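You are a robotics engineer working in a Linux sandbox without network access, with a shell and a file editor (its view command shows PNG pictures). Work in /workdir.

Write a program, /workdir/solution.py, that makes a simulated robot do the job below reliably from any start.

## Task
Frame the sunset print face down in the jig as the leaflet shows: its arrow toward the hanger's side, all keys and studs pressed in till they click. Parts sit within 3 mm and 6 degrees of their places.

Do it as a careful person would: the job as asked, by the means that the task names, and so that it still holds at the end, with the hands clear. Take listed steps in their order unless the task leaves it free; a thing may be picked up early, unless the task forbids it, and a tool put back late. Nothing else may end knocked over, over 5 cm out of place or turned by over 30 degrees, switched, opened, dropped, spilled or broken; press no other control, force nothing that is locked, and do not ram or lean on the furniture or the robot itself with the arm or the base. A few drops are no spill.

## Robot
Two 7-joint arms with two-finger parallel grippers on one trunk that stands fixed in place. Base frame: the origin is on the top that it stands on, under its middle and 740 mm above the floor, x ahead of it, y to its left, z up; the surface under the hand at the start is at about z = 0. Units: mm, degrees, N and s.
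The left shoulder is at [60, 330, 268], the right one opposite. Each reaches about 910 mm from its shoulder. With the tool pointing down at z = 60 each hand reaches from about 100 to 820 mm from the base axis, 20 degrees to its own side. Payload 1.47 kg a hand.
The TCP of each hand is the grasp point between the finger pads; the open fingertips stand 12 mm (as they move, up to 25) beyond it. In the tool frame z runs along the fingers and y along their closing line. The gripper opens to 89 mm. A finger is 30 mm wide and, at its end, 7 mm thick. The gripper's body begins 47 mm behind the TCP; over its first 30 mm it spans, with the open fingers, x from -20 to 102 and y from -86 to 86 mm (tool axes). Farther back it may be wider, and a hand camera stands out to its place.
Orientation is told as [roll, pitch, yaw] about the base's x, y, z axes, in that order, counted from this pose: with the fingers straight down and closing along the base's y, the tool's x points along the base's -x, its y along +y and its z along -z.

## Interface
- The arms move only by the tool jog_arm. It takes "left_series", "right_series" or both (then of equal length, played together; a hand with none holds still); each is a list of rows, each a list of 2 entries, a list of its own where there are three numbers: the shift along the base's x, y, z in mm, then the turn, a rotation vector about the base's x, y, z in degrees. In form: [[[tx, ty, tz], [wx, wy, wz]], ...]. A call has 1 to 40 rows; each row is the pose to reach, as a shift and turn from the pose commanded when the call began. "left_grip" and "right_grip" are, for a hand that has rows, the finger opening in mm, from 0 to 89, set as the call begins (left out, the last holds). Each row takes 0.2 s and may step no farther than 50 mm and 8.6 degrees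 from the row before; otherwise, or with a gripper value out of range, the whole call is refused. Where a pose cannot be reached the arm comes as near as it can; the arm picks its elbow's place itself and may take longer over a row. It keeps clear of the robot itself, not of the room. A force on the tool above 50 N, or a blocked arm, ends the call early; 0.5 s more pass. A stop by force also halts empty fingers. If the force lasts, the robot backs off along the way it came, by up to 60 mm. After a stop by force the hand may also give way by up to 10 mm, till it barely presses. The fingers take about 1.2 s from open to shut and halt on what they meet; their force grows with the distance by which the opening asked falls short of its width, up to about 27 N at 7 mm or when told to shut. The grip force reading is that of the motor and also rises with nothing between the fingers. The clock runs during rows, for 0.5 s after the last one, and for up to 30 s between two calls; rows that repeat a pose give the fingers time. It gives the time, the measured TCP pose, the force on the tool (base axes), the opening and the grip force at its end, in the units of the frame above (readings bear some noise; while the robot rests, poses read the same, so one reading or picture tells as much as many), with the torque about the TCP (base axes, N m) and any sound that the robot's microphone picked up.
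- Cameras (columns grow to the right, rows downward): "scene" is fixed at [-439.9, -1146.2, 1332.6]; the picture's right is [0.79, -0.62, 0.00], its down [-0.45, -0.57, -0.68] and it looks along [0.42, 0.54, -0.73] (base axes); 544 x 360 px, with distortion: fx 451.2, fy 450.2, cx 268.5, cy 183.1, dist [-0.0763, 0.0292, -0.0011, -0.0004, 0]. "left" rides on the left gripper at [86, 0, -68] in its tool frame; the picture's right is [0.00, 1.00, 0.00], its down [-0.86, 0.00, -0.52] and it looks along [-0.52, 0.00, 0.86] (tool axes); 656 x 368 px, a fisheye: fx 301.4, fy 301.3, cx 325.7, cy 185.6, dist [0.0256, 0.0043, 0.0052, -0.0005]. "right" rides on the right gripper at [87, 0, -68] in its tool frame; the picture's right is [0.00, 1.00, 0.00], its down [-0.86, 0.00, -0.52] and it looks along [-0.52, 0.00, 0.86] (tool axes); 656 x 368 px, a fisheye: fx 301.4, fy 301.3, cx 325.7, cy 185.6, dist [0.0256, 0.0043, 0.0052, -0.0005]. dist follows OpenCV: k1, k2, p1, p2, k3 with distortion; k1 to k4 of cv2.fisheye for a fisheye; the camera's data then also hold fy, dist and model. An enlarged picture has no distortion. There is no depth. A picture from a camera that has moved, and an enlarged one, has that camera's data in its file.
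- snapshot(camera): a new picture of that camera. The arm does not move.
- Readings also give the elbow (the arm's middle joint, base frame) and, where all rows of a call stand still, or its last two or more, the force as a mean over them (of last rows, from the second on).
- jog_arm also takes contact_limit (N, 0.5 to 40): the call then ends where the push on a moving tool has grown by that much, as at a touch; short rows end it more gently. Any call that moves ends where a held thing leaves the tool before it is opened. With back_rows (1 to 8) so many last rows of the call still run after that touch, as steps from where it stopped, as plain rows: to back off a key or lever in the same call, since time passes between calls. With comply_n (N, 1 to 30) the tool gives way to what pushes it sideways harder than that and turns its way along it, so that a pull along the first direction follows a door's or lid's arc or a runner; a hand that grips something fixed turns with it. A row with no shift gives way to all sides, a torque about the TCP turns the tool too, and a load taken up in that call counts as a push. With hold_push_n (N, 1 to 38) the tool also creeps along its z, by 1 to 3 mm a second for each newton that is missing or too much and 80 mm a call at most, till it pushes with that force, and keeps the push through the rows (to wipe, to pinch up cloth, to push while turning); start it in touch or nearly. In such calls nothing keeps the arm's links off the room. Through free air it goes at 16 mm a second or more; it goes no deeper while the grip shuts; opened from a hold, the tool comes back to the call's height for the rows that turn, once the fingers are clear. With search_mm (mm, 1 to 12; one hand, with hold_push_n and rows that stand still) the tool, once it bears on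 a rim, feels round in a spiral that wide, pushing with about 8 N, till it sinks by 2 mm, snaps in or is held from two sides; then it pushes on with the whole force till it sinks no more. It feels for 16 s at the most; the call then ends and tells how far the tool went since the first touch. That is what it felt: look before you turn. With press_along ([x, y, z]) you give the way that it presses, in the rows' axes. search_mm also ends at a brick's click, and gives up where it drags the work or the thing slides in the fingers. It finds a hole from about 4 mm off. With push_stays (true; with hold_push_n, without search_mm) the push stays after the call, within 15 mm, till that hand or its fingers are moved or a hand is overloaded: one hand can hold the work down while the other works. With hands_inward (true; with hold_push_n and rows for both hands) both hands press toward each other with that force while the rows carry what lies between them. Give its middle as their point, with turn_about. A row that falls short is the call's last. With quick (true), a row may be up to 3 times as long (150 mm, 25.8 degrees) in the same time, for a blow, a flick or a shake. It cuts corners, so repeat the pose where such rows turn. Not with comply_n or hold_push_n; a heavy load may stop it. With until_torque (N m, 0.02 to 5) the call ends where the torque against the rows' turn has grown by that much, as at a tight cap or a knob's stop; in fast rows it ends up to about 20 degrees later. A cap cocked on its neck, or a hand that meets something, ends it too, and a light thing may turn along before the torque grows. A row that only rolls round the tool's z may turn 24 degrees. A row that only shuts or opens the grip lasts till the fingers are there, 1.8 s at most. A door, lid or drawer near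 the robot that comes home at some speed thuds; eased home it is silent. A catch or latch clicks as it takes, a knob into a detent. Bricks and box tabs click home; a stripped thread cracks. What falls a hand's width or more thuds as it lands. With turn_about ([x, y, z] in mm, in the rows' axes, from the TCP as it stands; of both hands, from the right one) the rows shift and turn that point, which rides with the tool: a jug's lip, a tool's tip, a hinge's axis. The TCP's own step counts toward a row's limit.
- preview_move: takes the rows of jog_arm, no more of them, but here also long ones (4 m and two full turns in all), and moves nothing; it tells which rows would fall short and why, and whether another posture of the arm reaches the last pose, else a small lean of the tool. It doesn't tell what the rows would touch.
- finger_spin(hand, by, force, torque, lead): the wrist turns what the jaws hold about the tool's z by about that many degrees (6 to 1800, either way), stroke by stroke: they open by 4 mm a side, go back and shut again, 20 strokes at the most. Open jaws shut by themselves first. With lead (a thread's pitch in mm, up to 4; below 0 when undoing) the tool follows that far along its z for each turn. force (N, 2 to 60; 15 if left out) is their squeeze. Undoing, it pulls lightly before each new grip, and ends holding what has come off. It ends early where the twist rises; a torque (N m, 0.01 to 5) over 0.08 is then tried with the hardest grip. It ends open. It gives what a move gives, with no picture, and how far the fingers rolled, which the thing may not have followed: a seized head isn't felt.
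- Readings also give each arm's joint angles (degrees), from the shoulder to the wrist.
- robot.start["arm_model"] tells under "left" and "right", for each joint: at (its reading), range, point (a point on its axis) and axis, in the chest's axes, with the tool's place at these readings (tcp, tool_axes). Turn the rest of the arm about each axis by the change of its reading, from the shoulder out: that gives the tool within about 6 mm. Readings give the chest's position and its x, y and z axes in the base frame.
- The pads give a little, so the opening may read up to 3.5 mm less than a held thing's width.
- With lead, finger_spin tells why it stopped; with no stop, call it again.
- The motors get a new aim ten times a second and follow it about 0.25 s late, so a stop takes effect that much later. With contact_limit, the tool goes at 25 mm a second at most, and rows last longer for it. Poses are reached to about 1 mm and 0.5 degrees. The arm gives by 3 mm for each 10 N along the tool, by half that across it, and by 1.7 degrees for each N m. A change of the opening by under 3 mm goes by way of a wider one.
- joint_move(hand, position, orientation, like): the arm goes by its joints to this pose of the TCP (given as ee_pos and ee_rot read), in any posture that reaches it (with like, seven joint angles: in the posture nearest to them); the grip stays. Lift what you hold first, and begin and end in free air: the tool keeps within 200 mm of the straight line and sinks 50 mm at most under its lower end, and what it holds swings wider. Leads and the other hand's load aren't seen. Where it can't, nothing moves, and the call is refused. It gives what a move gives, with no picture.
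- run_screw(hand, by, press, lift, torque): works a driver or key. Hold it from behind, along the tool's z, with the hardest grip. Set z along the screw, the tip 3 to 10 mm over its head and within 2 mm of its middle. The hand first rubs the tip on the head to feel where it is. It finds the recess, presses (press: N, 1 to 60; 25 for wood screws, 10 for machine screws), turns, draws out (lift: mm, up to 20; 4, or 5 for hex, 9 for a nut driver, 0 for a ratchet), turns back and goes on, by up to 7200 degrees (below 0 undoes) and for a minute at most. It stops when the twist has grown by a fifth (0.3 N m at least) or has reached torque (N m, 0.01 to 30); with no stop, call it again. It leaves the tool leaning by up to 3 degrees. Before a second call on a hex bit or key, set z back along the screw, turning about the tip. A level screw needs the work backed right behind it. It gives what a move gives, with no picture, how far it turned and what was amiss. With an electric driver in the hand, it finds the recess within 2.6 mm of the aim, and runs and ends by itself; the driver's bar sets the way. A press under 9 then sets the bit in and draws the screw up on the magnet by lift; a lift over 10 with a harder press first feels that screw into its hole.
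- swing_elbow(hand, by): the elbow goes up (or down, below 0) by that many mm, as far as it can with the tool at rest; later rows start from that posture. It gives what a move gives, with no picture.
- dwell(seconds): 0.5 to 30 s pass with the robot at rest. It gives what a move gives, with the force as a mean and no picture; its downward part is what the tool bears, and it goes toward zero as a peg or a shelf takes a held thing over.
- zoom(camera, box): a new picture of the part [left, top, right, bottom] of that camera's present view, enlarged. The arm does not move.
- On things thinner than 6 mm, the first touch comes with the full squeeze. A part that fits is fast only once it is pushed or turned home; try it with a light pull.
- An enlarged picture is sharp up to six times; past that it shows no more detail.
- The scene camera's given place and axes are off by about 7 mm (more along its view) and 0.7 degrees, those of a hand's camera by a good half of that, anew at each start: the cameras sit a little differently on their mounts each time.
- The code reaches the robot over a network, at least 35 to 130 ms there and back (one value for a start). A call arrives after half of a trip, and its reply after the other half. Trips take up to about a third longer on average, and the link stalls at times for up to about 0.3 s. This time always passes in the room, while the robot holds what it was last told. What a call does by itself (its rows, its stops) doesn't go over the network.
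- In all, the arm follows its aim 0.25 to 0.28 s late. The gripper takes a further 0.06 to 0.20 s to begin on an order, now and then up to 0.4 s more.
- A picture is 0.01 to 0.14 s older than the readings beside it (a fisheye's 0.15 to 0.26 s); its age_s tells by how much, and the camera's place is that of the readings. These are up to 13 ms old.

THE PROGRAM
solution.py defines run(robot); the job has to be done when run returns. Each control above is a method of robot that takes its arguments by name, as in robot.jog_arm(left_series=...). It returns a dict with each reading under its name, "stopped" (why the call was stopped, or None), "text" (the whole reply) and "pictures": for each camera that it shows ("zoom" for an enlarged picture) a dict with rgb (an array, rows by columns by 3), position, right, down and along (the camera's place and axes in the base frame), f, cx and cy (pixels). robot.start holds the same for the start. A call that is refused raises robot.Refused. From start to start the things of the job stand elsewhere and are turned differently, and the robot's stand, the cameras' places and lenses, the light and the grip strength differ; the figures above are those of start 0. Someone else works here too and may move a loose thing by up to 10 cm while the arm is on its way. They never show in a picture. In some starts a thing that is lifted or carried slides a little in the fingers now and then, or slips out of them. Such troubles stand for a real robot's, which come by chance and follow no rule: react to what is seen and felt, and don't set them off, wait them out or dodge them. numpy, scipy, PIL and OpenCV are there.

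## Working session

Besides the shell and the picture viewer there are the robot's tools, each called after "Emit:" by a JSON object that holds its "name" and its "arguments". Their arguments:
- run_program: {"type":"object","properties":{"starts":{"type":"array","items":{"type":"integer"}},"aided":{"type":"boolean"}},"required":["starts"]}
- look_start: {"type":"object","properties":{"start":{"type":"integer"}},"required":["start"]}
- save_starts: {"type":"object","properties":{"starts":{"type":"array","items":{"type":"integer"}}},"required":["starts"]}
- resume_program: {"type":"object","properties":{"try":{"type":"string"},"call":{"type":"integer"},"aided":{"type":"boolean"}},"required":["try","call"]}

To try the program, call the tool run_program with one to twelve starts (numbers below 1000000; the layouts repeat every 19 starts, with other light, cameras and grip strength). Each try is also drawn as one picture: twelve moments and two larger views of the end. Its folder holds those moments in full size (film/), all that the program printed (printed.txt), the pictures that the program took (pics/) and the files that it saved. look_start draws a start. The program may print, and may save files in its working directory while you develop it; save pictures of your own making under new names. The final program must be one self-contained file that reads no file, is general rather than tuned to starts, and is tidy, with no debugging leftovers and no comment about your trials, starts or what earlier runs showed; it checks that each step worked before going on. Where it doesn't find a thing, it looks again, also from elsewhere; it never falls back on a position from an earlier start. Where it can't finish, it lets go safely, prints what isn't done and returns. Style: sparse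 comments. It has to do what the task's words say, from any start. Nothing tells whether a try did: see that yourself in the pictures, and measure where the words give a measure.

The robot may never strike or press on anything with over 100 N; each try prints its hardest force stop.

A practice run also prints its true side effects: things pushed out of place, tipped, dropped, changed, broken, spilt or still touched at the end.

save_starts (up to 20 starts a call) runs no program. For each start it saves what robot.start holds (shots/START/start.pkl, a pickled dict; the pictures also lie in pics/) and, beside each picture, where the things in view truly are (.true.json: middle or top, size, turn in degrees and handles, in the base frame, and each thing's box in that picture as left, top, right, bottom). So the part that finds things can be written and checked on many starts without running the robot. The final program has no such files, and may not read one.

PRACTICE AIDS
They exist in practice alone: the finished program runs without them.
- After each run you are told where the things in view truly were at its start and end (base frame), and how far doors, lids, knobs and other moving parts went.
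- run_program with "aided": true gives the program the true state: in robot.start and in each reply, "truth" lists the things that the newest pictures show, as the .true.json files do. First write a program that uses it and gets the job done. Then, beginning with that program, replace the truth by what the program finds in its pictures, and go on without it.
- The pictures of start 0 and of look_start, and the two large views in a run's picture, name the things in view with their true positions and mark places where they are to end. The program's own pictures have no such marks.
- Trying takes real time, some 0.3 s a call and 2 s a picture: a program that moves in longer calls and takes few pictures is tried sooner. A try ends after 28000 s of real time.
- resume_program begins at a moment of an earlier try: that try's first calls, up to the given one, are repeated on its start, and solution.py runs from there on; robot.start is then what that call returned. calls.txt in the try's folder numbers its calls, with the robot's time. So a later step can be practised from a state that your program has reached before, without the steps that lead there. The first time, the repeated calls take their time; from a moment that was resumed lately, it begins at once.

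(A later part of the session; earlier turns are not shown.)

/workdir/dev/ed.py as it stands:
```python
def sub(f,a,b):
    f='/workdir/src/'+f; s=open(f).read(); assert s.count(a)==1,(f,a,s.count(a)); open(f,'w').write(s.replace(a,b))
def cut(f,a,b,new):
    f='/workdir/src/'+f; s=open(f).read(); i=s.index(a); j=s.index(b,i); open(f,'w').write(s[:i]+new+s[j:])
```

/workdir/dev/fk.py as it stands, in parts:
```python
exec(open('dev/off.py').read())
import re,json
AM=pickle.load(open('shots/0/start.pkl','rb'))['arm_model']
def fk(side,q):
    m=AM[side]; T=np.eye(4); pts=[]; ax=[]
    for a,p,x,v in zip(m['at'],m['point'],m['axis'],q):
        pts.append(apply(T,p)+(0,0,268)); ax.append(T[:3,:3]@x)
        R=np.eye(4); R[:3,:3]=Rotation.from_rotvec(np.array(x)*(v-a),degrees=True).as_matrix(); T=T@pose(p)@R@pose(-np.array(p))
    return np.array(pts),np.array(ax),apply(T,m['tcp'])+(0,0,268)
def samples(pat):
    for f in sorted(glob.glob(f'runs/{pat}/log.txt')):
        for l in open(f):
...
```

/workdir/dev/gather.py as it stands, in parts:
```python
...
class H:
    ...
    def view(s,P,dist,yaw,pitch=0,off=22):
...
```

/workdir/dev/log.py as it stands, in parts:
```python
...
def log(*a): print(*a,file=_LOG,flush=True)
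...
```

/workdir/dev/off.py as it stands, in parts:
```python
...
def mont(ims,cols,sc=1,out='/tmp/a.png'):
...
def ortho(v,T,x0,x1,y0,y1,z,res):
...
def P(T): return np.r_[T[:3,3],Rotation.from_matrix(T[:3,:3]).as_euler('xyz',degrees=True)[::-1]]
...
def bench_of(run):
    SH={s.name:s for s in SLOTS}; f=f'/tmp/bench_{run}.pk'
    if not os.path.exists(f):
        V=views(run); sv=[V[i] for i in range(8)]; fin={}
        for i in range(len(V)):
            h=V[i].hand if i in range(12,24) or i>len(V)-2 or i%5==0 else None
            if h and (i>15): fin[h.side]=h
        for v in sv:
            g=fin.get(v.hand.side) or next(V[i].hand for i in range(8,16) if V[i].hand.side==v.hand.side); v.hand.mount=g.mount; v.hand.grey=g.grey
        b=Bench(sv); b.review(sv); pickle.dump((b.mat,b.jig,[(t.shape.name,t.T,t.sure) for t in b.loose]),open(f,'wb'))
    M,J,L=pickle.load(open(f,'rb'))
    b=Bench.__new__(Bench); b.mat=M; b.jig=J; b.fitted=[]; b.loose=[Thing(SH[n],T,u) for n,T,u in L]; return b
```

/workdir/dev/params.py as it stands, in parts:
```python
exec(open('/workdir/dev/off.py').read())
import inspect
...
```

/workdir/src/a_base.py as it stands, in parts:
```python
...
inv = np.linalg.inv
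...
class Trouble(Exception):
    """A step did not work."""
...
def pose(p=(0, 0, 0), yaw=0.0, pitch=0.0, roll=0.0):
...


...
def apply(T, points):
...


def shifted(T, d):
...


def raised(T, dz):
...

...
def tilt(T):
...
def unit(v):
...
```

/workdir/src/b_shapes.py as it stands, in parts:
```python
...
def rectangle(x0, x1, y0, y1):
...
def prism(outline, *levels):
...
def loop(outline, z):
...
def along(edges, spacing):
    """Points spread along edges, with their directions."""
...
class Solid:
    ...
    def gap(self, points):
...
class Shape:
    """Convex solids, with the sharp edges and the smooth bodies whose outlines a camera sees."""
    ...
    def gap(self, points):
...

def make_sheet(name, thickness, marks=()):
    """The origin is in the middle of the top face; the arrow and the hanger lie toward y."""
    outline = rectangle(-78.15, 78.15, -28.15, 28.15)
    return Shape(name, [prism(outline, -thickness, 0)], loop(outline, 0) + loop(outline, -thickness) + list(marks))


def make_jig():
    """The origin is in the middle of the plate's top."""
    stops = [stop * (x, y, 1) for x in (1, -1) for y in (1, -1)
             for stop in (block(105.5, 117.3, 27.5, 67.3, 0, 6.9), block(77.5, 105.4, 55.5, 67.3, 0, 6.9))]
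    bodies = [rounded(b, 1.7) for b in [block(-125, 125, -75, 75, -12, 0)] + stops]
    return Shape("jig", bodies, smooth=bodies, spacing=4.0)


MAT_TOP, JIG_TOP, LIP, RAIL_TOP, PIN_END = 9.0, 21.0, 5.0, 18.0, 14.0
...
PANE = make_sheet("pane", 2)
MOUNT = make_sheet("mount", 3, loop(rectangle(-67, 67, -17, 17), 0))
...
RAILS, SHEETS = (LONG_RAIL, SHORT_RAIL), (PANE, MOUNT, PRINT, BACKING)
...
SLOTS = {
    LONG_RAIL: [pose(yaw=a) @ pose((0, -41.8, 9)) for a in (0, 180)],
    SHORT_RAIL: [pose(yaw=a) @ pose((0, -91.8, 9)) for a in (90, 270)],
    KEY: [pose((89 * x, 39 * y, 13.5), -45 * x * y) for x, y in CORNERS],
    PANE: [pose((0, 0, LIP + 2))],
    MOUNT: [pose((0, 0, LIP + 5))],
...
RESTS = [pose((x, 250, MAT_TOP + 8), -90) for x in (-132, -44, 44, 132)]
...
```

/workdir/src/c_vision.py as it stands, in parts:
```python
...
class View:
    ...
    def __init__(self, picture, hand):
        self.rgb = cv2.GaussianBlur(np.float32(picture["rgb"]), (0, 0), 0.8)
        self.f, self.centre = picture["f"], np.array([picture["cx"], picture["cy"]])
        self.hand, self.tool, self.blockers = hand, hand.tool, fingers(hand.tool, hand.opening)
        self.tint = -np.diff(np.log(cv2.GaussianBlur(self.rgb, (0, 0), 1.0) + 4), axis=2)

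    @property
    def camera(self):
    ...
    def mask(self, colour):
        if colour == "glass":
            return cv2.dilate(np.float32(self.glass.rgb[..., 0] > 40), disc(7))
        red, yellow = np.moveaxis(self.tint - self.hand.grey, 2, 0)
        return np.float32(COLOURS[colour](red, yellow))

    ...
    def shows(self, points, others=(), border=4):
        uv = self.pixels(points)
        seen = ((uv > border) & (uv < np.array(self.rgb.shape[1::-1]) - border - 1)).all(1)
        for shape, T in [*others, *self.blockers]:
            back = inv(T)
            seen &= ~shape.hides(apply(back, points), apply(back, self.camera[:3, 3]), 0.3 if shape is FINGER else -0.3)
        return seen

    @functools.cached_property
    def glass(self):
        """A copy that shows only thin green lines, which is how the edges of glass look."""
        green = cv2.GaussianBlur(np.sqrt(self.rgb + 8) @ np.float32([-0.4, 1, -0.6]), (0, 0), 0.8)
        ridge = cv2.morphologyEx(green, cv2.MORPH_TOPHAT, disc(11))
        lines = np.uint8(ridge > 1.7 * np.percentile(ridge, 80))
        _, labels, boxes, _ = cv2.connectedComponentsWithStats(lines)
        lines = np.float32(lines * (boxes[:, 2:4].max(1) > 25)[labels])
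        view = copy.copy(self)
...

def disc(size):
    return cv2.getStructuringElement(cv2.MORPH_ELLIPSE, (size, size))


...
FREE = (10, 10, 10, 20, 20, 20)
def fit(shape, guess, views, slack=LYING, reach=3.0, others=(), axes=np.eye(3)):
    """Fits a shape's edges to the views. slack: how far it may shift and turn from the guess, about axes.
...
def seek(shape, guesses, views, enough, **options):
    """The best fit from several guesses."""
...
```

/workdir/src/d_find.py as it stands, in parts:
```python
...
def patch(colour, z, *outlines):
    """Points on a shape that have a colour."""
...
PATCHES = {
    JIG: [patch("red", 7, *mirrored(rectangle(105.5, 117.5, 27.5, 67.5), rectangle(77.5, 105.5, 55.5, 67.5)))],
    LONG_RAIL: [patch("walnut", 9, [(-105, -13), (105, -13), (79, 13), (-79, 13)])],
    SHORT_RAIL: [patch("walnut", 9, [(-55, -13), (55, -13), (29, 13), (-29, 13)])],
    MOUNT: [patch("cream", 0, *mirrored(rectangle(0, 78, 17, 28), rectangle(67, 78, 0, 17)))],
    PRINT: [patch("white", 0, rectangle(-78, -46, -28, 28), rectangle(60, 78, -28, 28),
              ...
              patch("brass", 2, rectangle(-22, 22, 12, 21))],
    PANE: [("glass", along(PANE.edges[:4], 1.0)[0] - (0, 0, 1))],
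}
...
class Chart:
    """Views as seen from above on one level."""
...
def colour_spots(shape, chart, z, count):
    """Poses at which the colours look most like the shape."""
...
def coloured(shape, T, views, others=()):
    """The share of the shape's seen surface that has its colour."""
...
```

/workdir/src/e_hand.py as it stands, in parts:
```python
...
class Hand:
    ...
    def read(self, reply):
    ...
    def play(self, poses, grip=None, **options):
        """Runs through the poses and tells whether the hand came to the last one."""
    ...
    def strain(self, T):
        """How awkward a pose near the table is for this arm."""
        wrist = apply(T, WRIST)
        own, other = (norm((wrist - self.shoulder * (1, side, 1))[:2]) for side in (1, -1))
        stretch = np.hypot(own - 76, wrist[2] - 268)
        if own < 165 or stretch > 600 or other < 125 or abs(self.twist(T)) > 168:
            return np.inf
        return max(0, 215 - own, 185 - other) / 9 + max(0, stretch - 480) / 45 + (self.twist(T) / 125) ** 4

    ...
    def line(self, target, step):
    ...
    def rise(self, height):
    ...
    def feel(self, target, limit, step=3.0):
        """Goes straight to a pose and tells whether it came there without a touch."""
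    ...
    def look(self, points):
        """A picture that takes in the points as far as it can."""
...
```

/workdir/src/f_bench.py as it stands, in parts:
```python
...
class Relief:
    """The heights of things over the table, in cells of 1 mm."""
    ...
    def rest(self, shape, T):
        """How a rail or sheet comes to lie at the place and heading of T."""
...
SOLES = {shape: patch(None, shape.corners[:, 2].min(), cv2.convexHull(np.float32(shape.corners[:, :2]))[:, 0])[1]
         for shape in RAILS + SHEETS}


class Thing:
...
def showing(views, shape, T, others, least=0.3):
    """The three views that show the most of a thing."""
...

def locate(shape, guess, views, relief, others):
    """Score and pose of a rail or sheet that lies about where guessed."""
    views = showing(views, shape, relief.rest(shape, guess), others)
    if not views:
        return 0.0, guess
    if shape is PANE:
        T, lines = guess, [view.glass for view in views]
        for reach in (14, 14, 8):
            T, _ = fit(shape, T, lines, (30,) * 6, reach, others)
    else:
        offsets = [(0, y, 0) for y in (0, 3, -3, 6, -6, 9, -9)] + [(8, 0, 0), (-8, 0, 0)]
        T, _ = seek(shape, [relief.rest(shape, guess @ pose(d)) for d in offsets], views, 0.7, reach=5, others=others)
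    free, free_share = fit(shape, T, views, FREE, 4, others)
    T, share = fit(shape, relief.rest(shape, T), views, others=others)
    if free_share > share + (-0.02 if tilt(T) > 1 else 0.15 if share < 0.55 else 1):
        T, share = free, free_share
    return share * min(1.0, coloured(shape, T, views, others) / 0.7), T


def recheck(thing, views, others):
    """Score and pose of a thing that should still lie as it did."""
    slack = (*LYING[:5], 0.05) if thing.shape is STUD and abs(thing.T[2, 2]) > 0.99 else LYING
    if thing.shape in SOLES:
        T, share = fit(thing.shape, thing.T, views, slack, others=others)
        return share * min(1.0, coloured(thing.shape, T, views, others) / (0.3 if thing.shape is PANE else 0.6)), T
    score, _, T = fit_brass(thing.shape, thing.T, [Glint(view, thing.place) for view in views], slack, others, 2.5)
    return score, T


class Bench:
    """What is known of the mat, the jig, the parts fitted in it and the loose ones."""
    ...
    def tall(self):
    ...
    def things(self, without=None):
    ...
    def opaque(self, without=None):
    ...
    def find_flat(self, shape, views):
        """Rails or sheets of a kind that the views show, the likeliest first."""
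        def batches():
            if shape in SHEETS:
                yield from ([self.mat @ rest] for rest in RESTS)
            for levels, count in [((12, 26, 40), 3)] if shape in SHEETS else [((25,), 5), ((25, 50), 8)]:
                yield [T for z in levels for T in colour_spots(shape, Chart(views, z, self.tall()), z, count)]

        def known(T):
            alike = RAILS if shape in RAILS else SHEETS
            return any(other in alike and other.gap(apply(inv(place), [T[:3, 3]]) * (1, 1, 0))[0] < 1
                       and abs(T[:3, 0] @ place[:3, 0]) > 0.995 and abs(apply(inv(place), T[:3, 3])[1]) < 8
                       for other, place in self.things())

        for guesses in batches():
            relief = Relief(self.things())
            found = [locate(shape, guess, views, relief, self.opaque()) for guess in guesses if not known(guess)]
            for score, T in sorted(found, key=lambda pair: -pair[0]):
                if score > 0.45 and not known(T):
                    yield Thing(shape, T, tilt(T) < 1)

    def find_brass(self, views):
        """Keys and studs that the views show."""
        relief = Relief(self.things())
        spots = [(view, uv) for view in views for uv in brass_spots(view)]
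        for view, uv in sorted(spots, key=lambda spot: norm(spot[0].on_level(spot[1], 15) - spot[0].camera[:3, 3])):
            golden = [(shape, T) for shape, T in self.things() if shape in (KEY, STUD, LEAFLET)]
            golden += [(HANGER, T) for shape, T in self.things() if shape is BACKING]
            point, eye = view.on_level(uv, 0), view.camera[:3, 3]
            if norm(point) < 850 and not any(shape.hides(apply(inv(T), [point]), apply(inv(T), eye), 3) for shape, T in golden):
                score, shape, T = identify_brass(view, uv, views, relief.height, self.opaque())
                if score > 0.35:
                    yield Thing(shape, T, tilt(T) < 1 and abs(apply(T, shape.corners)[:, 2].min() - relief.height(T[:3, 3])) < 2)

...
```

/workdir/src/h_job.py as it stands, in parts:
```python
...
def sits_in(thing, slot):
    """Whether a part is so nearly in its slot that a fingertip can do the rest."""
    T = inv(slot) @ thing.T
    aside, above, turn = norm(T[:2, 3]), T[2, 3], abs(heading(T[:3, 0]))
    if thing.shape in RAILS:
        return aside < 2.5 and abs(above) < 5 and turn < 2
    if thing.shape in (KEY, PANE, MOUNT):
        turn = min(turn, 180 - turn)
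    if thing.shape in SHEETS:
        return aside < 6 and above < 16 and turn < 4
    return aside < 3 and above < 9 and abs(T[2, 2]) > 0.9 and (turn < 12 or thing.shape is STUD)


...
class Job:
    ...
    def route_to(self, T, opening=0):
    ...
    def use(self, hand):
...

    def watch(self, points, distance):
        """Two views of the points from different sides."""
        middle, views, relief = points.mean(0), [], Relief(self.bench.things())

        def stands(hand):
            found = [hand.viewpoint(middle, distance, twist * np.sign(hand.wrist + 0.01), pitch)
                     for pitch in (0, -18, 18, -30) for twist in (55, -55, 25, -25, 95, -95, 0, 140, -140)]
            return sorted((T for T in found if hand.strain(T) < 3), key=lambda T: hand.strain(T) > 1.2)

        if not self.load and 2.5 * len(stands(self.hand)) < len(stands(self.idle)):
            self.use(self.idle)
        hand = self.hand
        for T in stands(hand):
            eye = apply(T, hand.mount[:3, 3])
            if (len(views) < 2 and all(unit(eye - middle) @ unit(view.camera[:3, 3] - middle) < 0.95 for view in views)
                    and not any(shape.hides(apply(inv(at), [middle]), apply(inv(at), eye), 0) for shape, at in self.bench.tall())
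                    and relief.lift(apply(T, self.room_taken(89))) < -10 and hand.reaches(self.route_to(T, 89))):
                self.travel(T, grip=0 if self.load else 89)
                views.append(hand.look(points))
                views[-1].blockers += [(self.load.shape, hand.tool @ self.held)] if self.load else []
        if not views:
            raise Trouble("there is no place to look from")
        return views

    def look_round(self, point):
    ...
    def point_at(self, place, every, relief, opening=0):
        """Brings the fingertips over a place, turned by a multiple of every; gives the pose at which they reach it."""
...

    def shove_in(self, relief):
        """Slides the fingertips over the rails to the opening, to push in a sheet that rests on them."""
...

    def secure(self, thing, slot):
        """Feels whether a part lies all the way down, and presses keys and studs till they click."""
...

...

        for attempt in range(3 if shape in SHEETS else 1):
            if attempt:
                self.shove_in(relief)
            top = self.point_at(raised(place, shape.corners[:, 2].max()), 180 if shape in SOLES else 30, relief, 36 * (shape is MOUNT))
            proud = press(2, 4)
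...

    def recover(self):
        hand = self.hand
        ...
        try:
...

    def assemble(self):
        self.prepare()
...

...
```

```bash
cd /workdir && cat > /tmp/e.py <<'E'
exec(open('/workdir/dev/ed.py').read())
cut('b_shapes.py','def make_sheet','def make_jig','''def make_sheet(name, thickness, marks=()):
    """The origin is in the middle of the top face; the arrow and the hanger lie toward y. The ends count thrice."""
    outline = rectangle(-78.15, 78.15, -28.15, 28.15)
    rim = loop(outline, 0) + loop(outline, -thickness)
    return Shape(name, [prism(outline, -thickness, 0)], rim + 2 * rim[1::2] + list(marks))


''')
sub('f_bench.py','''         for shape in RAILS + SHEETS}
''','''         for shape in RAILS + SHEETS}
SOLES[MOUNT] = SOLES[MOUNT][(abs(SOLES[MOUNT][:, :2]) > (67, 17)).any(1)]
''')
cut('f_bench.py','def locate','def recheck','''def locate(shape, guess, views, relief, others):
    """Score and pose of a rail or sheet that lies about where guessed."""
    views = showing(views, shape, relief.rest(shape, guess), others)
    if not views:
        return 0.0, guess

    def refined(rough):
        free, free_share = fit(shape, rough, views, FREE, 4, others)
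        T, share = fit(shape, relief.rest(shape, rough), views, others=others)
        if free_share > share + (-0.02 if tilt(T) > 1 else 0.15 if share < 0.6 else 1):
            T, share = free, free_share
        return share * min(1.0, coloured(shape, T, views, others) / 0.7), T

    offsets = [(0, y, 0) for y in (0, 3, -3, 6, -6, 9, -9)] + [(8, 0, 0), (-8, 0, 0)]
    found = refined(seek(shape, [relief.rest(shape, guess @ pose(d)) for d in offsets], views, 0.7, reach=5, others=others)[0])
    if shape in SHEETS and found[0] < 0.8:
        for reach in (14, 14, 8):
            guess, _ = fit(shape, guess, [view.only(PATCHES[shape][0][0]) for view in views], (30,) * 6, reach, others)
        found = max(found, refined(guess), key=lambda pair: pair[0])
    return found


''')
cut('c_vision.py','    @functools.cached_property','def disc','''    def green_lines(self):
        """Thin green lines, which is how the edges of glass look."""
        green = cv2.GaussianBlur(np.sqrt(self.rgb + 8) @ np.float32([-0.4, 1, -0.6]), (0, 0), 0.8)
        ridge = cv2.morphologyEx(green, cv2.MORPH_TOPHAT, disc(11))
        return ridge > 1.7 * np.percentile(ridge, 80)

    def only(self, colour):
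        """A copy that shows nothing but the larger patches of one colour."""
        if colour not in self.filtered:
            patches = np.uint8(self.green_lines() if colour == "glass" else self.mask(colour))
            _, labels, boxes, _ = cv2.connectedComponentsWithStats(patches)
            patches = np.float32(patches * (boxes[:, 2:4].max(1) > 25)[labels])
            self.filtered[colour] = copy.copy(self)
            self.filtered[colour].rgb = cv2.GaussianBlur(np.dstack([100 * patches] * 3), (0, 0), 0.8)
        return self.filtered[colour]


''')
sub('c_vision.py','self.glass.rgb[..., 0]','self.only(colour).rgb[..., 0]')
sub('c_vision.py',''' + 4), axis=2)
''',''' + 4), axis=2)
        self.filtered = {}
''')
cut('f_bench.py','        def batches():','    def find_brass','''        def batches():
            if shape in SHEETS:
                yield 0.8, [T for T in (self.mat @ raised(rest, 3) for rest in RESTS) if coloured(shape, T, views) > 0.15]
            for levels, count in [((12, 26, 40), 3)] if shape in SHEETS else [((25,), 5), ((25, 50), 8)]:
                yield 0.45, [T for z in levels for T in colour_spots(shape, Chart(views, z, self.tall()), z, count)]

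        def known(T):
            return shape in RAILS and any(
                other in RAILS and other.gap(apply(inv(place), [T[:3, 3]]) * (1, 1, 0))[0] < 1
                and abs(T[:3, 0] @ place[:3, 0]) > 0.995 and abs(apply(inv(place), T[:3, 3])[1]) < 8
                for other, place in self.things())

        found = []
        for enough, guesses in batches():
            relief = Relief(self.things())
            found += [locate(shape, guess, views, relief, self.opaque()) for guess in guesses if not known(guess)]
            for score, T in sorted(found, key=lambda pair: -pair[0]):
                if score > enough and not known(T):
                    yield Thing(shape, T, tilt(T) < 1 and (shape in RAILS or score > 0.7))

''')
sub('e_hand.py','max(0, 215 - own, 185 - other) / 9','max(0, 215 - own, 215 - other) / 9')
cut('h_job.py','    def recover','    def assemble','''    def retreat(self):
        """Draws the hand up and, from a tight spot, toward the middle of the table."""
        hand = self.hand
        hand.rise(35)
        if hand.strain(hand.aim) > 2.5:
            inward = np.array([350, 60 * hand.sign, 0]) - hand.aim[:3, 3] * (1, 1, 0)
            hand.play(hand.line(self.route_to(shifted(hand.aim, 140 * unit(inward)))[0], 15))
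            hand.play(hand.line(shifted(hand.aim, 140 * unit(inward)), 20))

    def recover(self):
        point = apply(self.hand.tool, (0, 0, 25))
        if self.load and self.hand.opening < self.width - 4:
            self.load = None
        try:
            self.retreat()
            self.look_round(point)
        except Slip:
            self.load = None
        except (Trouble, self.robot.Refused):
            self.hand.rise(20)

''')
sub('h_job.py','''        if not views:
            raise Trouble("there is no place to look from")
        return views
''','''        if not views and not self.load and may_swap:
            self.use(self.idle)
            return self.watch(points, distance, False)
        if not views:
            raise Trouble("there is no place to look from")
        return views
''')
sub('h_job.py','def watch(self, points, distance):','def watch(self, points, distance, may_swap=True):')
sub('h_job.py','if not self.load and 2.5 * len','if may_swap and not self.load and 2.5 * len')
sub('h_job.py','''        return aside < 6 and above < 16 and turn < 4
''','''        return above < 16 and turn < 4 and (abs(T[0, 3]) < 60 and abs(T[1, 3]) < 6 or abs(T[0, 3]) < 6 and abs(T[1, 3]) < 20)
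''')
cut('h_job.py','    def shove_in','    def secure','''    def shove_in(self, thing, relief, all_round):
        """Slides the fingertips over the rails to the opening, to push in a sheet that rests on them."""
        hand = self.hand
        for x, y, turn in [(0, 78.5, 90), (0, 78.5, 270)] + [(x, 28.5, turn) for turn in (0, 180) for x in ((55, -55) if all_round else (0,))]:
            side = self.bench.jig @ pose(yaw=turn) @ pose((x, y, RAIL_TOP))
            over = 0 if all_round else apply(inv(side) @ thing.T, thing.shape.corners)[:, 1].max()
            if all_round:
                hand.feel(raised(self.point_at(side @ pose((0, 16, 0)), 180, relief), -3), 2, 1.5)
            elif over > 4:
                hand.feel(self.point_at(side @ pose((0, 16 + over, 1.2)), 180, relief), 2, 1.5)
            else:
                continue
            hand.feel(shifted(hand.aim, -(9 + over) * side[:3, 1]), 6, 1.5)
            hand.rise(20)

''')
sub('h_job.py','''            if attempt:
                self.shove_in(relief)
''','''            if shape in SHEETS:
                self.shove_in(thing, relief, attempt > 0)
''')
E
python3 /tmp/e.py; cat > /tmp/t6.py <<'E'
exec(open('dev/off.py').read())
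import time
_l=locate
def locate(*a):
    r=_l(*a)
    if r[0]>0.3 and a[0] in SHEETS and SHOW: print('    ',a[0].name,P(a[1]).round(),P(r[1]).round(1),round(r[0],2))
    return r
def test(run,shape,sets):
    global SHOW
    SHOW=0; b=bench_of(run); V=views(run); SHOW=1; order=list(SLOTS); k=order.index(shape)
    b.loose=[t for t in b.loose if order.index(t.shape)>k]; b.fitted=[(s,T) for s in order[:k] for T in SLOTS[s]]
    for ids in sets:
        vs=[V[i] for i in ids]; t=time.time()
        f=next(b.find_flat(shape,vs),None); print(run,ids,f and P(f.T),round(time.time()-t,1))
if sys.argv[1]=='a':
    test('018_start113',MOUNT,((57,58),(62,63),(64,65)))
    test('017_start113',PANE,((60,61),))
else:
  SHOW=1
  for r in ('018_start114','018_start116','018_start131','018_start128'):
    os.system(f'rm -f /tmp/bench_{r}.pk'); t=time.time(); b=bench_of(r); print(r,len(b.loose),time.time()-t)
E
export OMP_NUM_THREADS=1; python3 /tmp/t6.py a > /tmp/o1 2>&1 & python3 /tmp/t6.py b > /tmp/o2 2>&1; wait; cat /tmp/o1 /tmp/o2
```

```text
     mount [479. 316.  20. -90.  -0.   0.] [471.6 316.9  18.  -90.8   4.4   3.9] 0.74
     mount [470. 290.  12. -92.   0.   0.] [471.4 287.9  18.4 -90.6   2.5   6.9] 0.85
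     mount [470. 312.  12. -92.   0.   0.] [471.6 316.9  17.9 -90.8   4.5   3.5] 0.73
     mount [468. 270.  12.  88.   0.   0.] [471.4 287.9  18.4  89.4  -2.5  -6.9] 0.85
     mount [470. 282.  26.  88.   0.   0.] [471.4 287.9  18.4  89.4  -2.5  -6.9] 0.85
     mount [470. 260.  26.  88.   0.   0.] [471.4 287.9  18.4  89.4  -2.5  -6.9] 0.85
     mount [472. 308.  26. -92.   0.   0.] [471.5 299.1  17.4 -90.5   1.3   5.2] 0.76
     mount [470. 270.  40.  88.   0.   0.] [471.4 287.9  18.4  89.4  -2.5  -6.9] 0.85
     mount [472. 290.  40. -92.   0.   0.] [471.4 287.9  18.4 -90.6   2.5   6.9] 0.85
     mount [470. 248.  40.  88.   0.   0.] [471.4 287.9  18.4  89.4  -2.5  -6.9] 0.85
018_start113 (57, 58) [471.4  287.92  18.4  -90.61   2.53   6.86] 19.9
     mount [404.  46.  12.  88.   0.   0.] [411.7  42.7  37.8  90.    5.1   0.3] 0.95
     mount [404.  22.  12.  88.   0.   0.] [411.6  19.9  38.4  89.9   3.3   0.8] 0.65
     mount [406.  66.  12. -92.   0.   0.] [411.6  64.3  35.2 -90.1  -3.6  -0.5] 0.76
     mount [408.  40.  26. -92.   0.   0.] [411.7  42.7  37.8 -90.   -5.1  -0.3] 0.95
     mount [406.  20.  26.  88.   0.   0.] [411.6  19.9  38.6  90.1   5.7   0. ] 0.67
     mount [408.  62.  26. -92.   0.   0.] [411.6  64.3  35.2 -90.1  -3.6  -0.5] 0.76
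     mount [410.  40.  40.  88.   0.   0.] [411.7  42.7  37.8  90.    5.1   0.3] 0.95
     mount [410.  18.  40.  88.   0.   0.] [411.6  19.9  38.6  90.    5.7   0. ] 0.67
     mount [412.  60.  40. -92.   0.   0.] [411.6  54.4  36.3 -90.1  -3.3  -0.3] 0.68
018_start113 (62, 63) [411.67  42.68  37.79  90.02   5.07   0.35] 16.8
     mount [406.  44.  12. -92.   0.   0.] [411.6  42.5  38.  -90.   -5.1  -0.4] 0.9
     mount [404.  18.  12.  88.   0.   0.] [411.6  22.7  39.2  90.    4.9   1. ] 0.63
     mount [406.  66.  12. -92.   0.   0.] [411.6  64.4  35.6 -90.1  -4.3  -0.7] 0.72
     mount [408.  40.  26. -92.   0.   0.] [411.6  42.5  38.  -90.   -5.1  -0.4] 0.9
     mount [406.  20.  26.  88.   0.   0.] [411.6  24.9  39.2  90.    5.1   0.8] 0.68
     mount [408.  62.  26. -92.   0.   0.] [411.6  64.4  35.6 -90.1  -4.3  -0.7] 0.71
     mount [410.  38.  40. -92.   0.   0.] [411.6  42.5  38.  -90.   -5.1  -0.4] 0.9
     mount [408.  18.  40.  88.   0.   0.] [411.6  24.9  39.2  90.    5.1   0.8] 0.68
     mount [410.  60.  40. -92.   0.   0.] [411.7  53.8  37.2 -90.2  -3.9  -0.5] 0.66
018_start113 (64, 65) [411.64  42.53  37.99 -90.01  -5.14  -0.38] 20.1
     pane [350. 184.  12.  88.   0.   0.] [360.  178.4  38.   91.4  11.9  -6.2] 0.74
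     pane [350. 208.  12.  88.   0.   0.] [358.7 226.1  27.1  91.4  12.   -5.5] 0.44
     pane [348. 160.  12.  88.   0.   0.] [360.  178.4  38.   91.4  12.   -6.2] 0.74
     pane [354. 174.  26.  88.   0.   0.] [360.  178.4  38.   91.4  12.   -6.2] 0.74
     pane [352. 154.  26.  88.   0.   0.] [360.  178.4  38.   91.4  11.9  -6.2] 0.74
     pane [354. 196.  26.  88.   0.   0.] [360.  178.4  38.   91.4  12.   -6.2] 0.75
     pane [360. 172.  40.  88.   0.   0.] [360.  178.4  38.   91.4  11.9  -6.2] 0.74
     pane [358. 152.  40.  88.   0.   0.] [360.  178.4  38.   91.4  12.   -6.2] 0.74
     pane [360. 194.  40.  88.   0.   0.] [359.9 178.4  37.1  91.5  12.4  -4.6] 0.72
017_start113 (60, 61) [359.96 178.44  38.04  91.39  11.96  -6.2 ] 17.4
     print [216. 166.  20. -90.   0.   0.] [215.6 164.8  19.9 -89.9   0.    0. ] 0.5
     print [204. 164.  12. -88.   0.   0.] [215.6 164.8  19.9 -89.9   0.    0. ] 0.5
     print [212. 164.  26. -88.   0.   0.] [215.6 164.8  19.9 -89.9   0.    0. ] 0.5
     print [216. 164.  40. -88.   0.   0.] [215.6 164.8  19.9 -89.9   0.    0. ] 0.5
     mount [480. 165.  20. -90.   0.   0.] [480.3 164.4  20.1 -90.4  -0.    0. ] 0.36
     mount [470. 164.  12. -88.   0.   0.] [468.6 165.3  12.9 -90.3  -2.5  -0.7] 0.77
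     mount [468. 190.  12.  92.   0.   0.] [469.  186.5  16.6  89.3  -2.5  -1.2] 0.59
     mount [470. 142.  12. -88.   0.   0.] [468.6 140.1  17.  -90.5  -0.8   1. ] 0.37
     mount [472. 162.  26. -88.   0.   0.] [468.6 165.3  12.9 -90.3  -2.5  -0.7] 0.76
     mount [470. 186.  26.  92.   0.   0.] [469.4 182.8  23.5  89.4   0.3  -6.6] 0.54
     mount [472. 140.  26.  96.   0.   0.] [468.6 140.1  17.   89.5   0.8  -0.9] 0.39
     mount [472. 162.  40. -88.   0.   0.] [469.  168.5  20.6 -90.3  -6.4   2.4] 0.7
     mount [474. 142.  40.  96.   0.   0.] [468.6 140.1  17.   89.5   0.8  -1. ] 0.38
     mount [470. 182.  40.  92.   0.   0.] [469.4 182.9  23.2  89.5   0.6  -6.5] 0.54
018_start114 12 102.74973630905151
     backing [391. 266.  20. -90.  -0.   0.] [390.7 265.1  21.  -89.9   0.    0. ] 0.92
     print [215. 266.  20. -90.  -0.   0.] [214.7 265.3  19.9 -89.9  -0.    0. ] 0.78
     print [210. 266.  12. -88.   0.   0.] [214.7 265.3  19.9 -89.9  -0.    0. ] 0.78
     print [216. 262.  26. -88.   0.   0.] [214.7 265.3  19.9 -89.9  -0.    0. ] 0.78
     print [222. 258.  40. -88.   0.   0.] [214.7 265.3  19.9 -89.9  -0.    0. ] 0.78
     mount [479. 266.  20. -90.  -0.   0.] [478.7 265.1  20.  -90.   -0.    0. ] 0.99
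     pane [303. 266.  20. -90.  -0.   0.] [302.4 269.3  16.  -89.9   0.1  -0.2] 0.62
     pane [298. 266.  12.  88.   0.   0.] [302.9 265.3  18.9  90.5   0.   -0. ] 0.44
     pane [298. 238.  12.  92.   0.   0.] [302.8 231.2  18.5  89.5  -2.1  -3.5] 0.47
     pane [298. 292.  12.  88.   0.   0.] [302.7 289.   18.9  90.3   0.   -0. ] 0.3
     pane [304. 260.  26.  88.   0.   0.] [302.9 265.3  19.1  90.3   1.1  -3.7] 0.56
     pane [304. 234.  26.  88.   0.   0.] [302.9 231.   19.   89.3  -2.3  -3.8] 0.47
     pane [312. 228.  40.  92.   0.   0.] [302.4 269.1  16.5  90.   -0.4  -0.7] 0.5
     pane [310. 256.  40.  88.   0.   0.] [302.9 265.3  18.9  90.5   0.   -0. ] 0.44
018_start116 16 51.031880617141724
     backing [391. 465.  20. -90.   0.   0.] [391.1 464.6  21.1 -90.    0.    0. ] 0.73
     backing [390. 468.  12. -88.   0.   0.] [391.1 464.6  21.1 -90.    0.    0. ] 0.74
     backing [390. 490.  12. -92.   0.   0.] [391.1 480.4  21.1 -90.    0.    0. ] 0.35
     backing [392. 448.  12. -84.   0.   0.] [391.1 464.6  21.1 -90.    0.    0. ] 0.75
     backing [392. 460.  26. -92.   0.   0.] [391.1 464.6  21.1 -90.    0.    0. ] 0.75
     backing [390. 440.  26. -88.   0.   0.] [391.1 464.6  21.1 -90.    0.    0. ] 0.75
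     backing [390. 480.  26. -92.   0.   0.] [391.1 476.2  21.1 -90.    0.    0. ] 0.42
     backing [392. 450.  40. -92.   0.   0.] [391.1 464.6  21.1 -90.    0.    0. ] 0.74
     backing [394. 470.  40. -96.   0.   0.] [391.1 464.6  21.1 -90.    0.    0. ] 0.75
     backing [394. 430.  40. -88.   0.   0.] [391.1 464.6  21.1 -90.    0.    0. ] 0.72
     print [215. 465.  20. -90.   0.   0.] [215.5 464.5  20.  -90.    0.    0. ] 0.69
     print [210. 468.  12. -88.   0.   0.] [215.5 464.5  20.  -90.    0.    0. ] 0.7
     print [480. 302.  12. -96.   0.   0.] [480.2 299.6  39.1 -94.8  -0.3   9.7] 0.33
     print [216. 458.  26. -88.   0.   0.] [215.5 464.5  20.  -90.    0.    0. ] 0.7
     print [222. 448.  40. -88.   0.   0.] [215.5 464.5  20.  -90.    0.    0. ] 0.7
     mount [479. 465.  20. -90.   0.   0.] [478.9 464.8  20.1 -90.1   0.    0. ] 0.84
     pane [303. 465.  20. -90.   0.   0.] [303.2 464.6  19.  -90.    0.    0. ] 0.74
     pane [298. 468.  12.  92.   0.   0.] [303.2 464.6  19.   90.   -0.   -0. ] 0.75
     pane [298. 440.  12.  92.   0.   0.] [303.2 453.4  19.   90.   -0.   -0. ] 0.37
     pane [300. 492.  12.  88.   0.   0.] [303.4 488.6  19.2  89.6  -1.   -2.5] 0.56
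     pane [304. 458.  26.  88.   0.   0.] [303.2 464.6  19.   90.   -0.   -0. ] 0.73
     pane [304. 428.  26.  92.   0.   0.] [303.5 427.7  20.2  89.5  -1.8  -4.6] 0.36
     pane [304. 486.  26.  88.   0.   0.] [303.8 491.4  21.3  89.6  -1.6  -4.9] 0.46
     pane [310. 450.  40.  88.   0.   0.] [303.2 453.4  19.   90.   -0.   -0. ] 0.38
     pane [310. 478.  40.  88.   0.   0.] [303.2 465.7  19.   89.9  -0.   -0. ] 0.61
018_start131 16 63.65644693374634
     backing [391. 365.  20. -90.  -0.   0.] [391.  364.8  20.9 -90.   -0.    0. ] 0.89
     print [215. 365.  20. -90.  -0.   0.] [215.2 364.5  19.8 -89.9  -0.    0. ] 0.9
     mount [479. 365.  20. -90.  -0.   0.] [479.2 364.7  19.9 -90.   -0.    0. ] 0.97
     pane [303. 365.  20. -90.  -0.   0.] [302.8 365.1  18.8 -89.8  -0.    0. ] 0.57
     pane [298. 366.  12.  88.   0.   0.] [302.8 365.1  18.8  90.2   0.   -0. ] 0.57
     pane [300. 390.  12.  88.   0.   0.] [302.4 386.5  15.8  90.7   5.4   0.2] 0.49
     pane [300. 338.  12.  92.   0.   0.] [302.9 338.8  17.6  89.8  -1.1  -2.9] 0.33
     pane [304. 360.  26.  92.   0.   0.] [302.8 365.1  18.8  90.1   0.   -0. ] 0.57
     pane [304. 386.  26.  92.   0.   0.] [302.9 388.6  18.   90.   -0.3  -3.4] 0.44
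     pane [310. 352.  40.  92.   0.   0.] [302.8 365.1  18.8  90.1   0.   -0. ] 0.57
     pane [308. 382.  40.  92.   0.   0.] [302.9 388.6  18.   89.9  -0.3  -3.3] 0.44
018_start128 16 31.25957155227661
```

```bash
cd /workdir && cat > /tmp/e.py <<'E'
exec(open('/workdir/dev/ed.py').read())
sub('d_find.py','''rectangle(67, 78, 0, 17)))],''','''rectangle(67, 78, 0, 17))),
            patch("cream", 0, rectangle(67, 78, -17, 17), rectangle(-78, -67, -17, 17))],''')
sub('d_find.py','''    PANE: [("glass", along(PANE.edges[:4], 1.0)[0] - (0, 0, 1))],''','''    PANE: [("glass", along(edges, 1.0)[0] - (0, 0, 1)) for edges in (PANE.edges[:4], PANE.edges[1:4:2])],''')
sub('f_bench.py','''        return share * min(1.0, coloured(shape, T, views, others) / 0.7), T

''','''        colour = coloured(shape, T, views, others)
        return share ** 0.5 * colour ** 0.7 if shape is PANE else share * min(1.0, colour / 0.7), T

''')
sub('f_bench.py','yield 0.8, [T','yield 0.85, [T')
s=open('/workdir/dev/off.py').read()
i=s.index("        for i in range(len(V)):\n            h=V[i]"); j=s.index("        b=Bench(sv)")
s=s[:i]+'''        import re
        side=None
        for l in open(f'runs/{run}/log.txt'):
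            m=re.match(r'   #\\d+ t\\d+ ([lr]) ',l)
            if m: side={'l':'left','r':'right'}[m[1]]
            m=re.match(r'=calibrate -> \\[\\[(.*?)\\]',l)
            if m: p=np.array(m[1].split(),float); fin[side]=pose(p[:3],*p[3:])
        for v in sv:
            g=next(V[i].hand for i in range(8,16,4) if V[i].hand.side==v.hand.side); v.hand.mount=fin[v.hand.side]; v.hand.grey=g.grey
'''+s[j:]
open('/workdir/dev/off.py','w').write(s)
E
python3 /tmp/e.py; grep -m2 "=calibrate" runs/018_start114/log.txt; sed -i "s/if r\[0\]>0.3 and a\[0\] in SHEETS and SHOW:/if r[0]>0.3 and a[0] in SHEETS and SHOW and (k:=(a[0],*(r[1][:2,3]\/4).round(),round(r[0],1))) not in SEEN and not SEEN.add(k):/; s/^_l=locate/_l=locate; SEEN=set()/" /tmp/t6.py
export OMP_NUM_THREADS=1; python3 /tmp/t6.py a > /tmp/o1 2>&1 & python3 /tmp/t6.py b > /tmp/o2 2>&1; wait; cat /tmp/o1 /tmp/o2
```

```text
=calibrate -> [[ 96.48 -1.98 -73.03 89.44 0.09 -31.06] [412.07 -85.36 21. -90.02 -0.01 -0. ] 0.89]
=calibrate -> [[ 90.01 3.29 -75.38 90.46 0.2 -31.58] [412.11 -84.95 21. -90.08 -0. -0. ] 0.92]
     mount [468. 290.  12.  92.   0.   0.] [471.4 287.9  18.4  89.4  -2.5  -6.9] 0.85
     mount [518. 236.  12. 180.   0.   0.] [519.6 237.   25.7 178.9  10.2  -2.8] 0.4
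     mount [522. 332.  26. 180.   0.   0.] [521.4 338.6   8.8 179.3  -5.   -6.6] 0.4
     mount [472. 270.  40.  88.   0.   0.] [471.4 287.9  18.4  89.4  -2.5  -6.9] 0.85
018_start113 (57, 58) [471.4  287.92  18.4   89.39  -2.53  -6.87] 21.0
     mount [406.  44.  12. -84.   0.   0.] [411.7  42.7  37.8 -90.   -5.1  -0.3] 0.95
018_start113 (62, 63) [411.67  42.68  37.8  -89.98  -5.07  -0.34] 30.1
018_start113 (64, 65) [411.64  42.53  37.99 -90.01  -5.14  -0.38] 30.1
     pane [350. 184.  12.  88.   0.   0.] [360.  178.4  38.   91.4  11.9  -6.2] 0.73
     pane [402. 224.  12. 176.   0.   0.] [407.9 228.1  30.6 179.5   5.9   7.7] 0.31
017_start113 (60, 61) [359.96 178.44  38.04  91.39  11.95  -6.19] 28.6
     backing [392. 164.  20. -90.   0.   0.] [391.4 164.7  21.1 -90.1   0.    0. ] 0.6
     print [216. 165.  20. -90.   0.   0.] [215.6 164.7  20.  -89.9   0.    0. ] 0.71
     print [ 438. -182.   12.  164.    0.    0.] [ 443.3 -182.    30.9  179.9    0.    -0. ] 0.3
     mount [480. 164.  20. -90.   0.   0.] [479.6 164.7  20.1 -89.9   0.    0. ] 0.86
     pane [304. 165.  20. -90.   0.   0.] [302.4 170.1  14.3 -90.2   0.4   1. ] 0.49
     pane [300. 168.  12.  88.   0.   0.] [302.9 165.8  19.   90.   -0.   -0. ] 0.47
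     pane [300. 192.  12.  88.   0.   0.] [303.  197.1  19.   89.9  -0.   -0. ] 0.49
018_start114 16 95.32218909263611
     backing [391. 266.  20. -90.  -0.   0.] [390.7 265.1  21.  -90.    0.    0. ] 0.92
     print [215. 266.  20. -90.  -0.   0.] [214.7 265.4  19.9 -89.9  -0.    0. ] 0.78
     mount [479. 266.  20. -90.  -0.   0.] [478.7 265.2  20.  -90.   -0.    0. ] 1.0
     pane [303. 266.  20. -90.  -0.   0.] [302.4 269.1  16.1 -89.9   0.2   0.2] 0.52
     pane [298. 266.  12.  92.   0.   0.] [302.9 265.3  18.9  90.5   0.   -0. ] 0.48
     pane [298. 238.  12.  92.   0.   0.] [302.8 231.3  18.5  89.5  -2.1  -3.5] 0.48
     pane [298. 292.  12.  88.   0.   0.] [302.7 289.   18.9  90.3   0.   -0. ] 0.37
018_start116 16 66.06119441986084
     backing [391. 465.  20. -90.   0.   0.] [391.1 464.6  21.1 -90.    0.    0. ] 0.74
     backing [390. 490.  12. -92.   0.   0.] [391.1 480.4  21.1 -90.    0.    0. ] 0.36
     backing [390. 480.  26. -92.   0.   0.] [391.1 476.2  21.1 -90.    0.    0. ] 0.42
     print [215. 465.  20. -90.   0.   0.] [215.5 464.5  20.  -90.    0.    0. ] 0.69
     print [480. 302.  12. -96.   0.   0.] [479.8 297.6  31.6 -95.    8.   -0. ] 0.31
     mount [479. 465.  20. -90.   0.   0.] [478.9 464.7  20.1 -90.1   0.    0. ] 0.84
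     mount [526. 406.  26. 180.   0.   0.] [ 535.   382.1   64.9 -177.6   -4.8   41.1] 0.33
     mount [478. 448.  40. -88.   0.   0.] [478.9 459.   20.1 -90.1   0.    0. ] 0.69
     mount [528. 400.  40. 180.   0.   0.] [ 534.   386.1   62.5 -174.6   -1.3   40.4] 0.33
     pane [303. 465.  20. -90.   0.   0.] [303.2 464.6  19.  -90.1   0.    0. ] 0.7
     pane [300. 494.  12.  88.   0.   0.] [303.6 495.5  20.2  89.8  -0.4  -4. ] 0.51
     pane [304. 428.  26.  88.   0.   0.] [303.2 430.9  19.   89.9  -0.   -0. ] 0.34
     pane [304. 488.  26.  88.   0.   0.] [303.8 489.5  21.4  89.2  -3.9  -4.3] 0.54
     pane [310. 450.  40.  88.   0.   0.] [303.4 485.6  19.   90.4   2.8  -4. ] 0.42
     pane [310. 480.  40.  88.   0.   0.] [303.8 491.3  21.3  89.5  -1.8  -4.8] 0.48
018_start131 16 144.0462408065796
     backing [391. 365.  20. -90.  -0.   0.] [391.  364.8  20.9 -90.   -0.    0. ] 0.88
     print [215. 365.  20. -90.  -0.   0.] [215.2 364.5  19.8 -89.8  -0.    0. ] 0.9
     mount [479. 365.  20. -90.  -0.   0.] [479.2 364.7  19.9 -90.   -0.    0. ] 0.97
     pane [303. 365.  20. -90.  -0.   0.] [302.8 365.1  18.8 -89.8  -0.    0. ] 0.57
     pane [308. 382.  40.  92.   0.   0.] [302.9 388.6  18.1  90.   -0.3  -3.4] 0.46
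     pane [302. 332.  40.   4.   0.   0.] [285.3 329.1  51.7  -6.3 -23.    8.6] 0.33
018_start128 16 66.8153486251831
```

```bash
cd /workdir && cat > /tmp/t9.py <<'E'
exec(open('dev/off.py').read())
import re
def survey(run):
    V=views(run); sv=[V[i] for i in range(8)]; fin={}
    for l in open(f'runs/{run}/log.txt'):
        m=re.match(r'   #\d+ t\d+ ([lr]) ',l)
        if m: side={'l':'left','r':'right'}[m[1]]
        m=re.match(r'=calibrate -> \[\[(.*?)\]',l)
        if m: p=np.array(m[1].split(),float); fin[side]=pose(p[:3],*p[3:])
    for k,v in enumerate(sv):
        g=next(V[i].hand for i in range(8,16,4) if V[i].hand.side==v.hand.side); v.hand.mount=fin[v.hand.side]; v.hand.grey=g.grey; v.n=k
    return sv
if __name__=='__main__':
  ims=[]
  for run,y in (('018_start114',165),('018_start116',265),('018_start128',365)):
    sv=survey(run); b=bench_of(run); T=pose((303,y,19),-90); row=[]
    for v in showing(sv,PANE,T,b.opaque()):
        print(run,v.n,round(fit(PANE,T,[v],others=b.opaque(),reach=1)[1],2),coloured(PANE,T,[v],b.opaque()),v.camera[:3,3].round())
        o=ortho(v,T,-110,110,-45,45,0,1.8); g=ortho(v.only('glass'),T,-110,110,-45,45,0,1.8)*2
        row.append(np.vstack([o,g]))
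    ims+=(row+[row[0]*0]*3)[:3]
  mont(ims,3,1)
E
OMP_NUM_THREADS=1 python3 /tmp/t9.py
```

```text
018_start114 0 0.82 0.550513 [ 509. -204.  444.]
018_start114 5 0.98 0.0 [519. 202. 444.]
018_start114 7 0.78 0.0 [388. 205. 413.]
018_start116 6 0.83 0.12676056 [376. 199. 413.]
018_start116 4 0.95 0.25041118 [506. 199. 442.]
018_start116 0 1.0 1.0 [ 506. -203.  438.]
018_start128 6 0.83 0.42517605 [373. 195. 412.]
018_start128 4 0.67 0.75198066 [506. 195. 446.]
```

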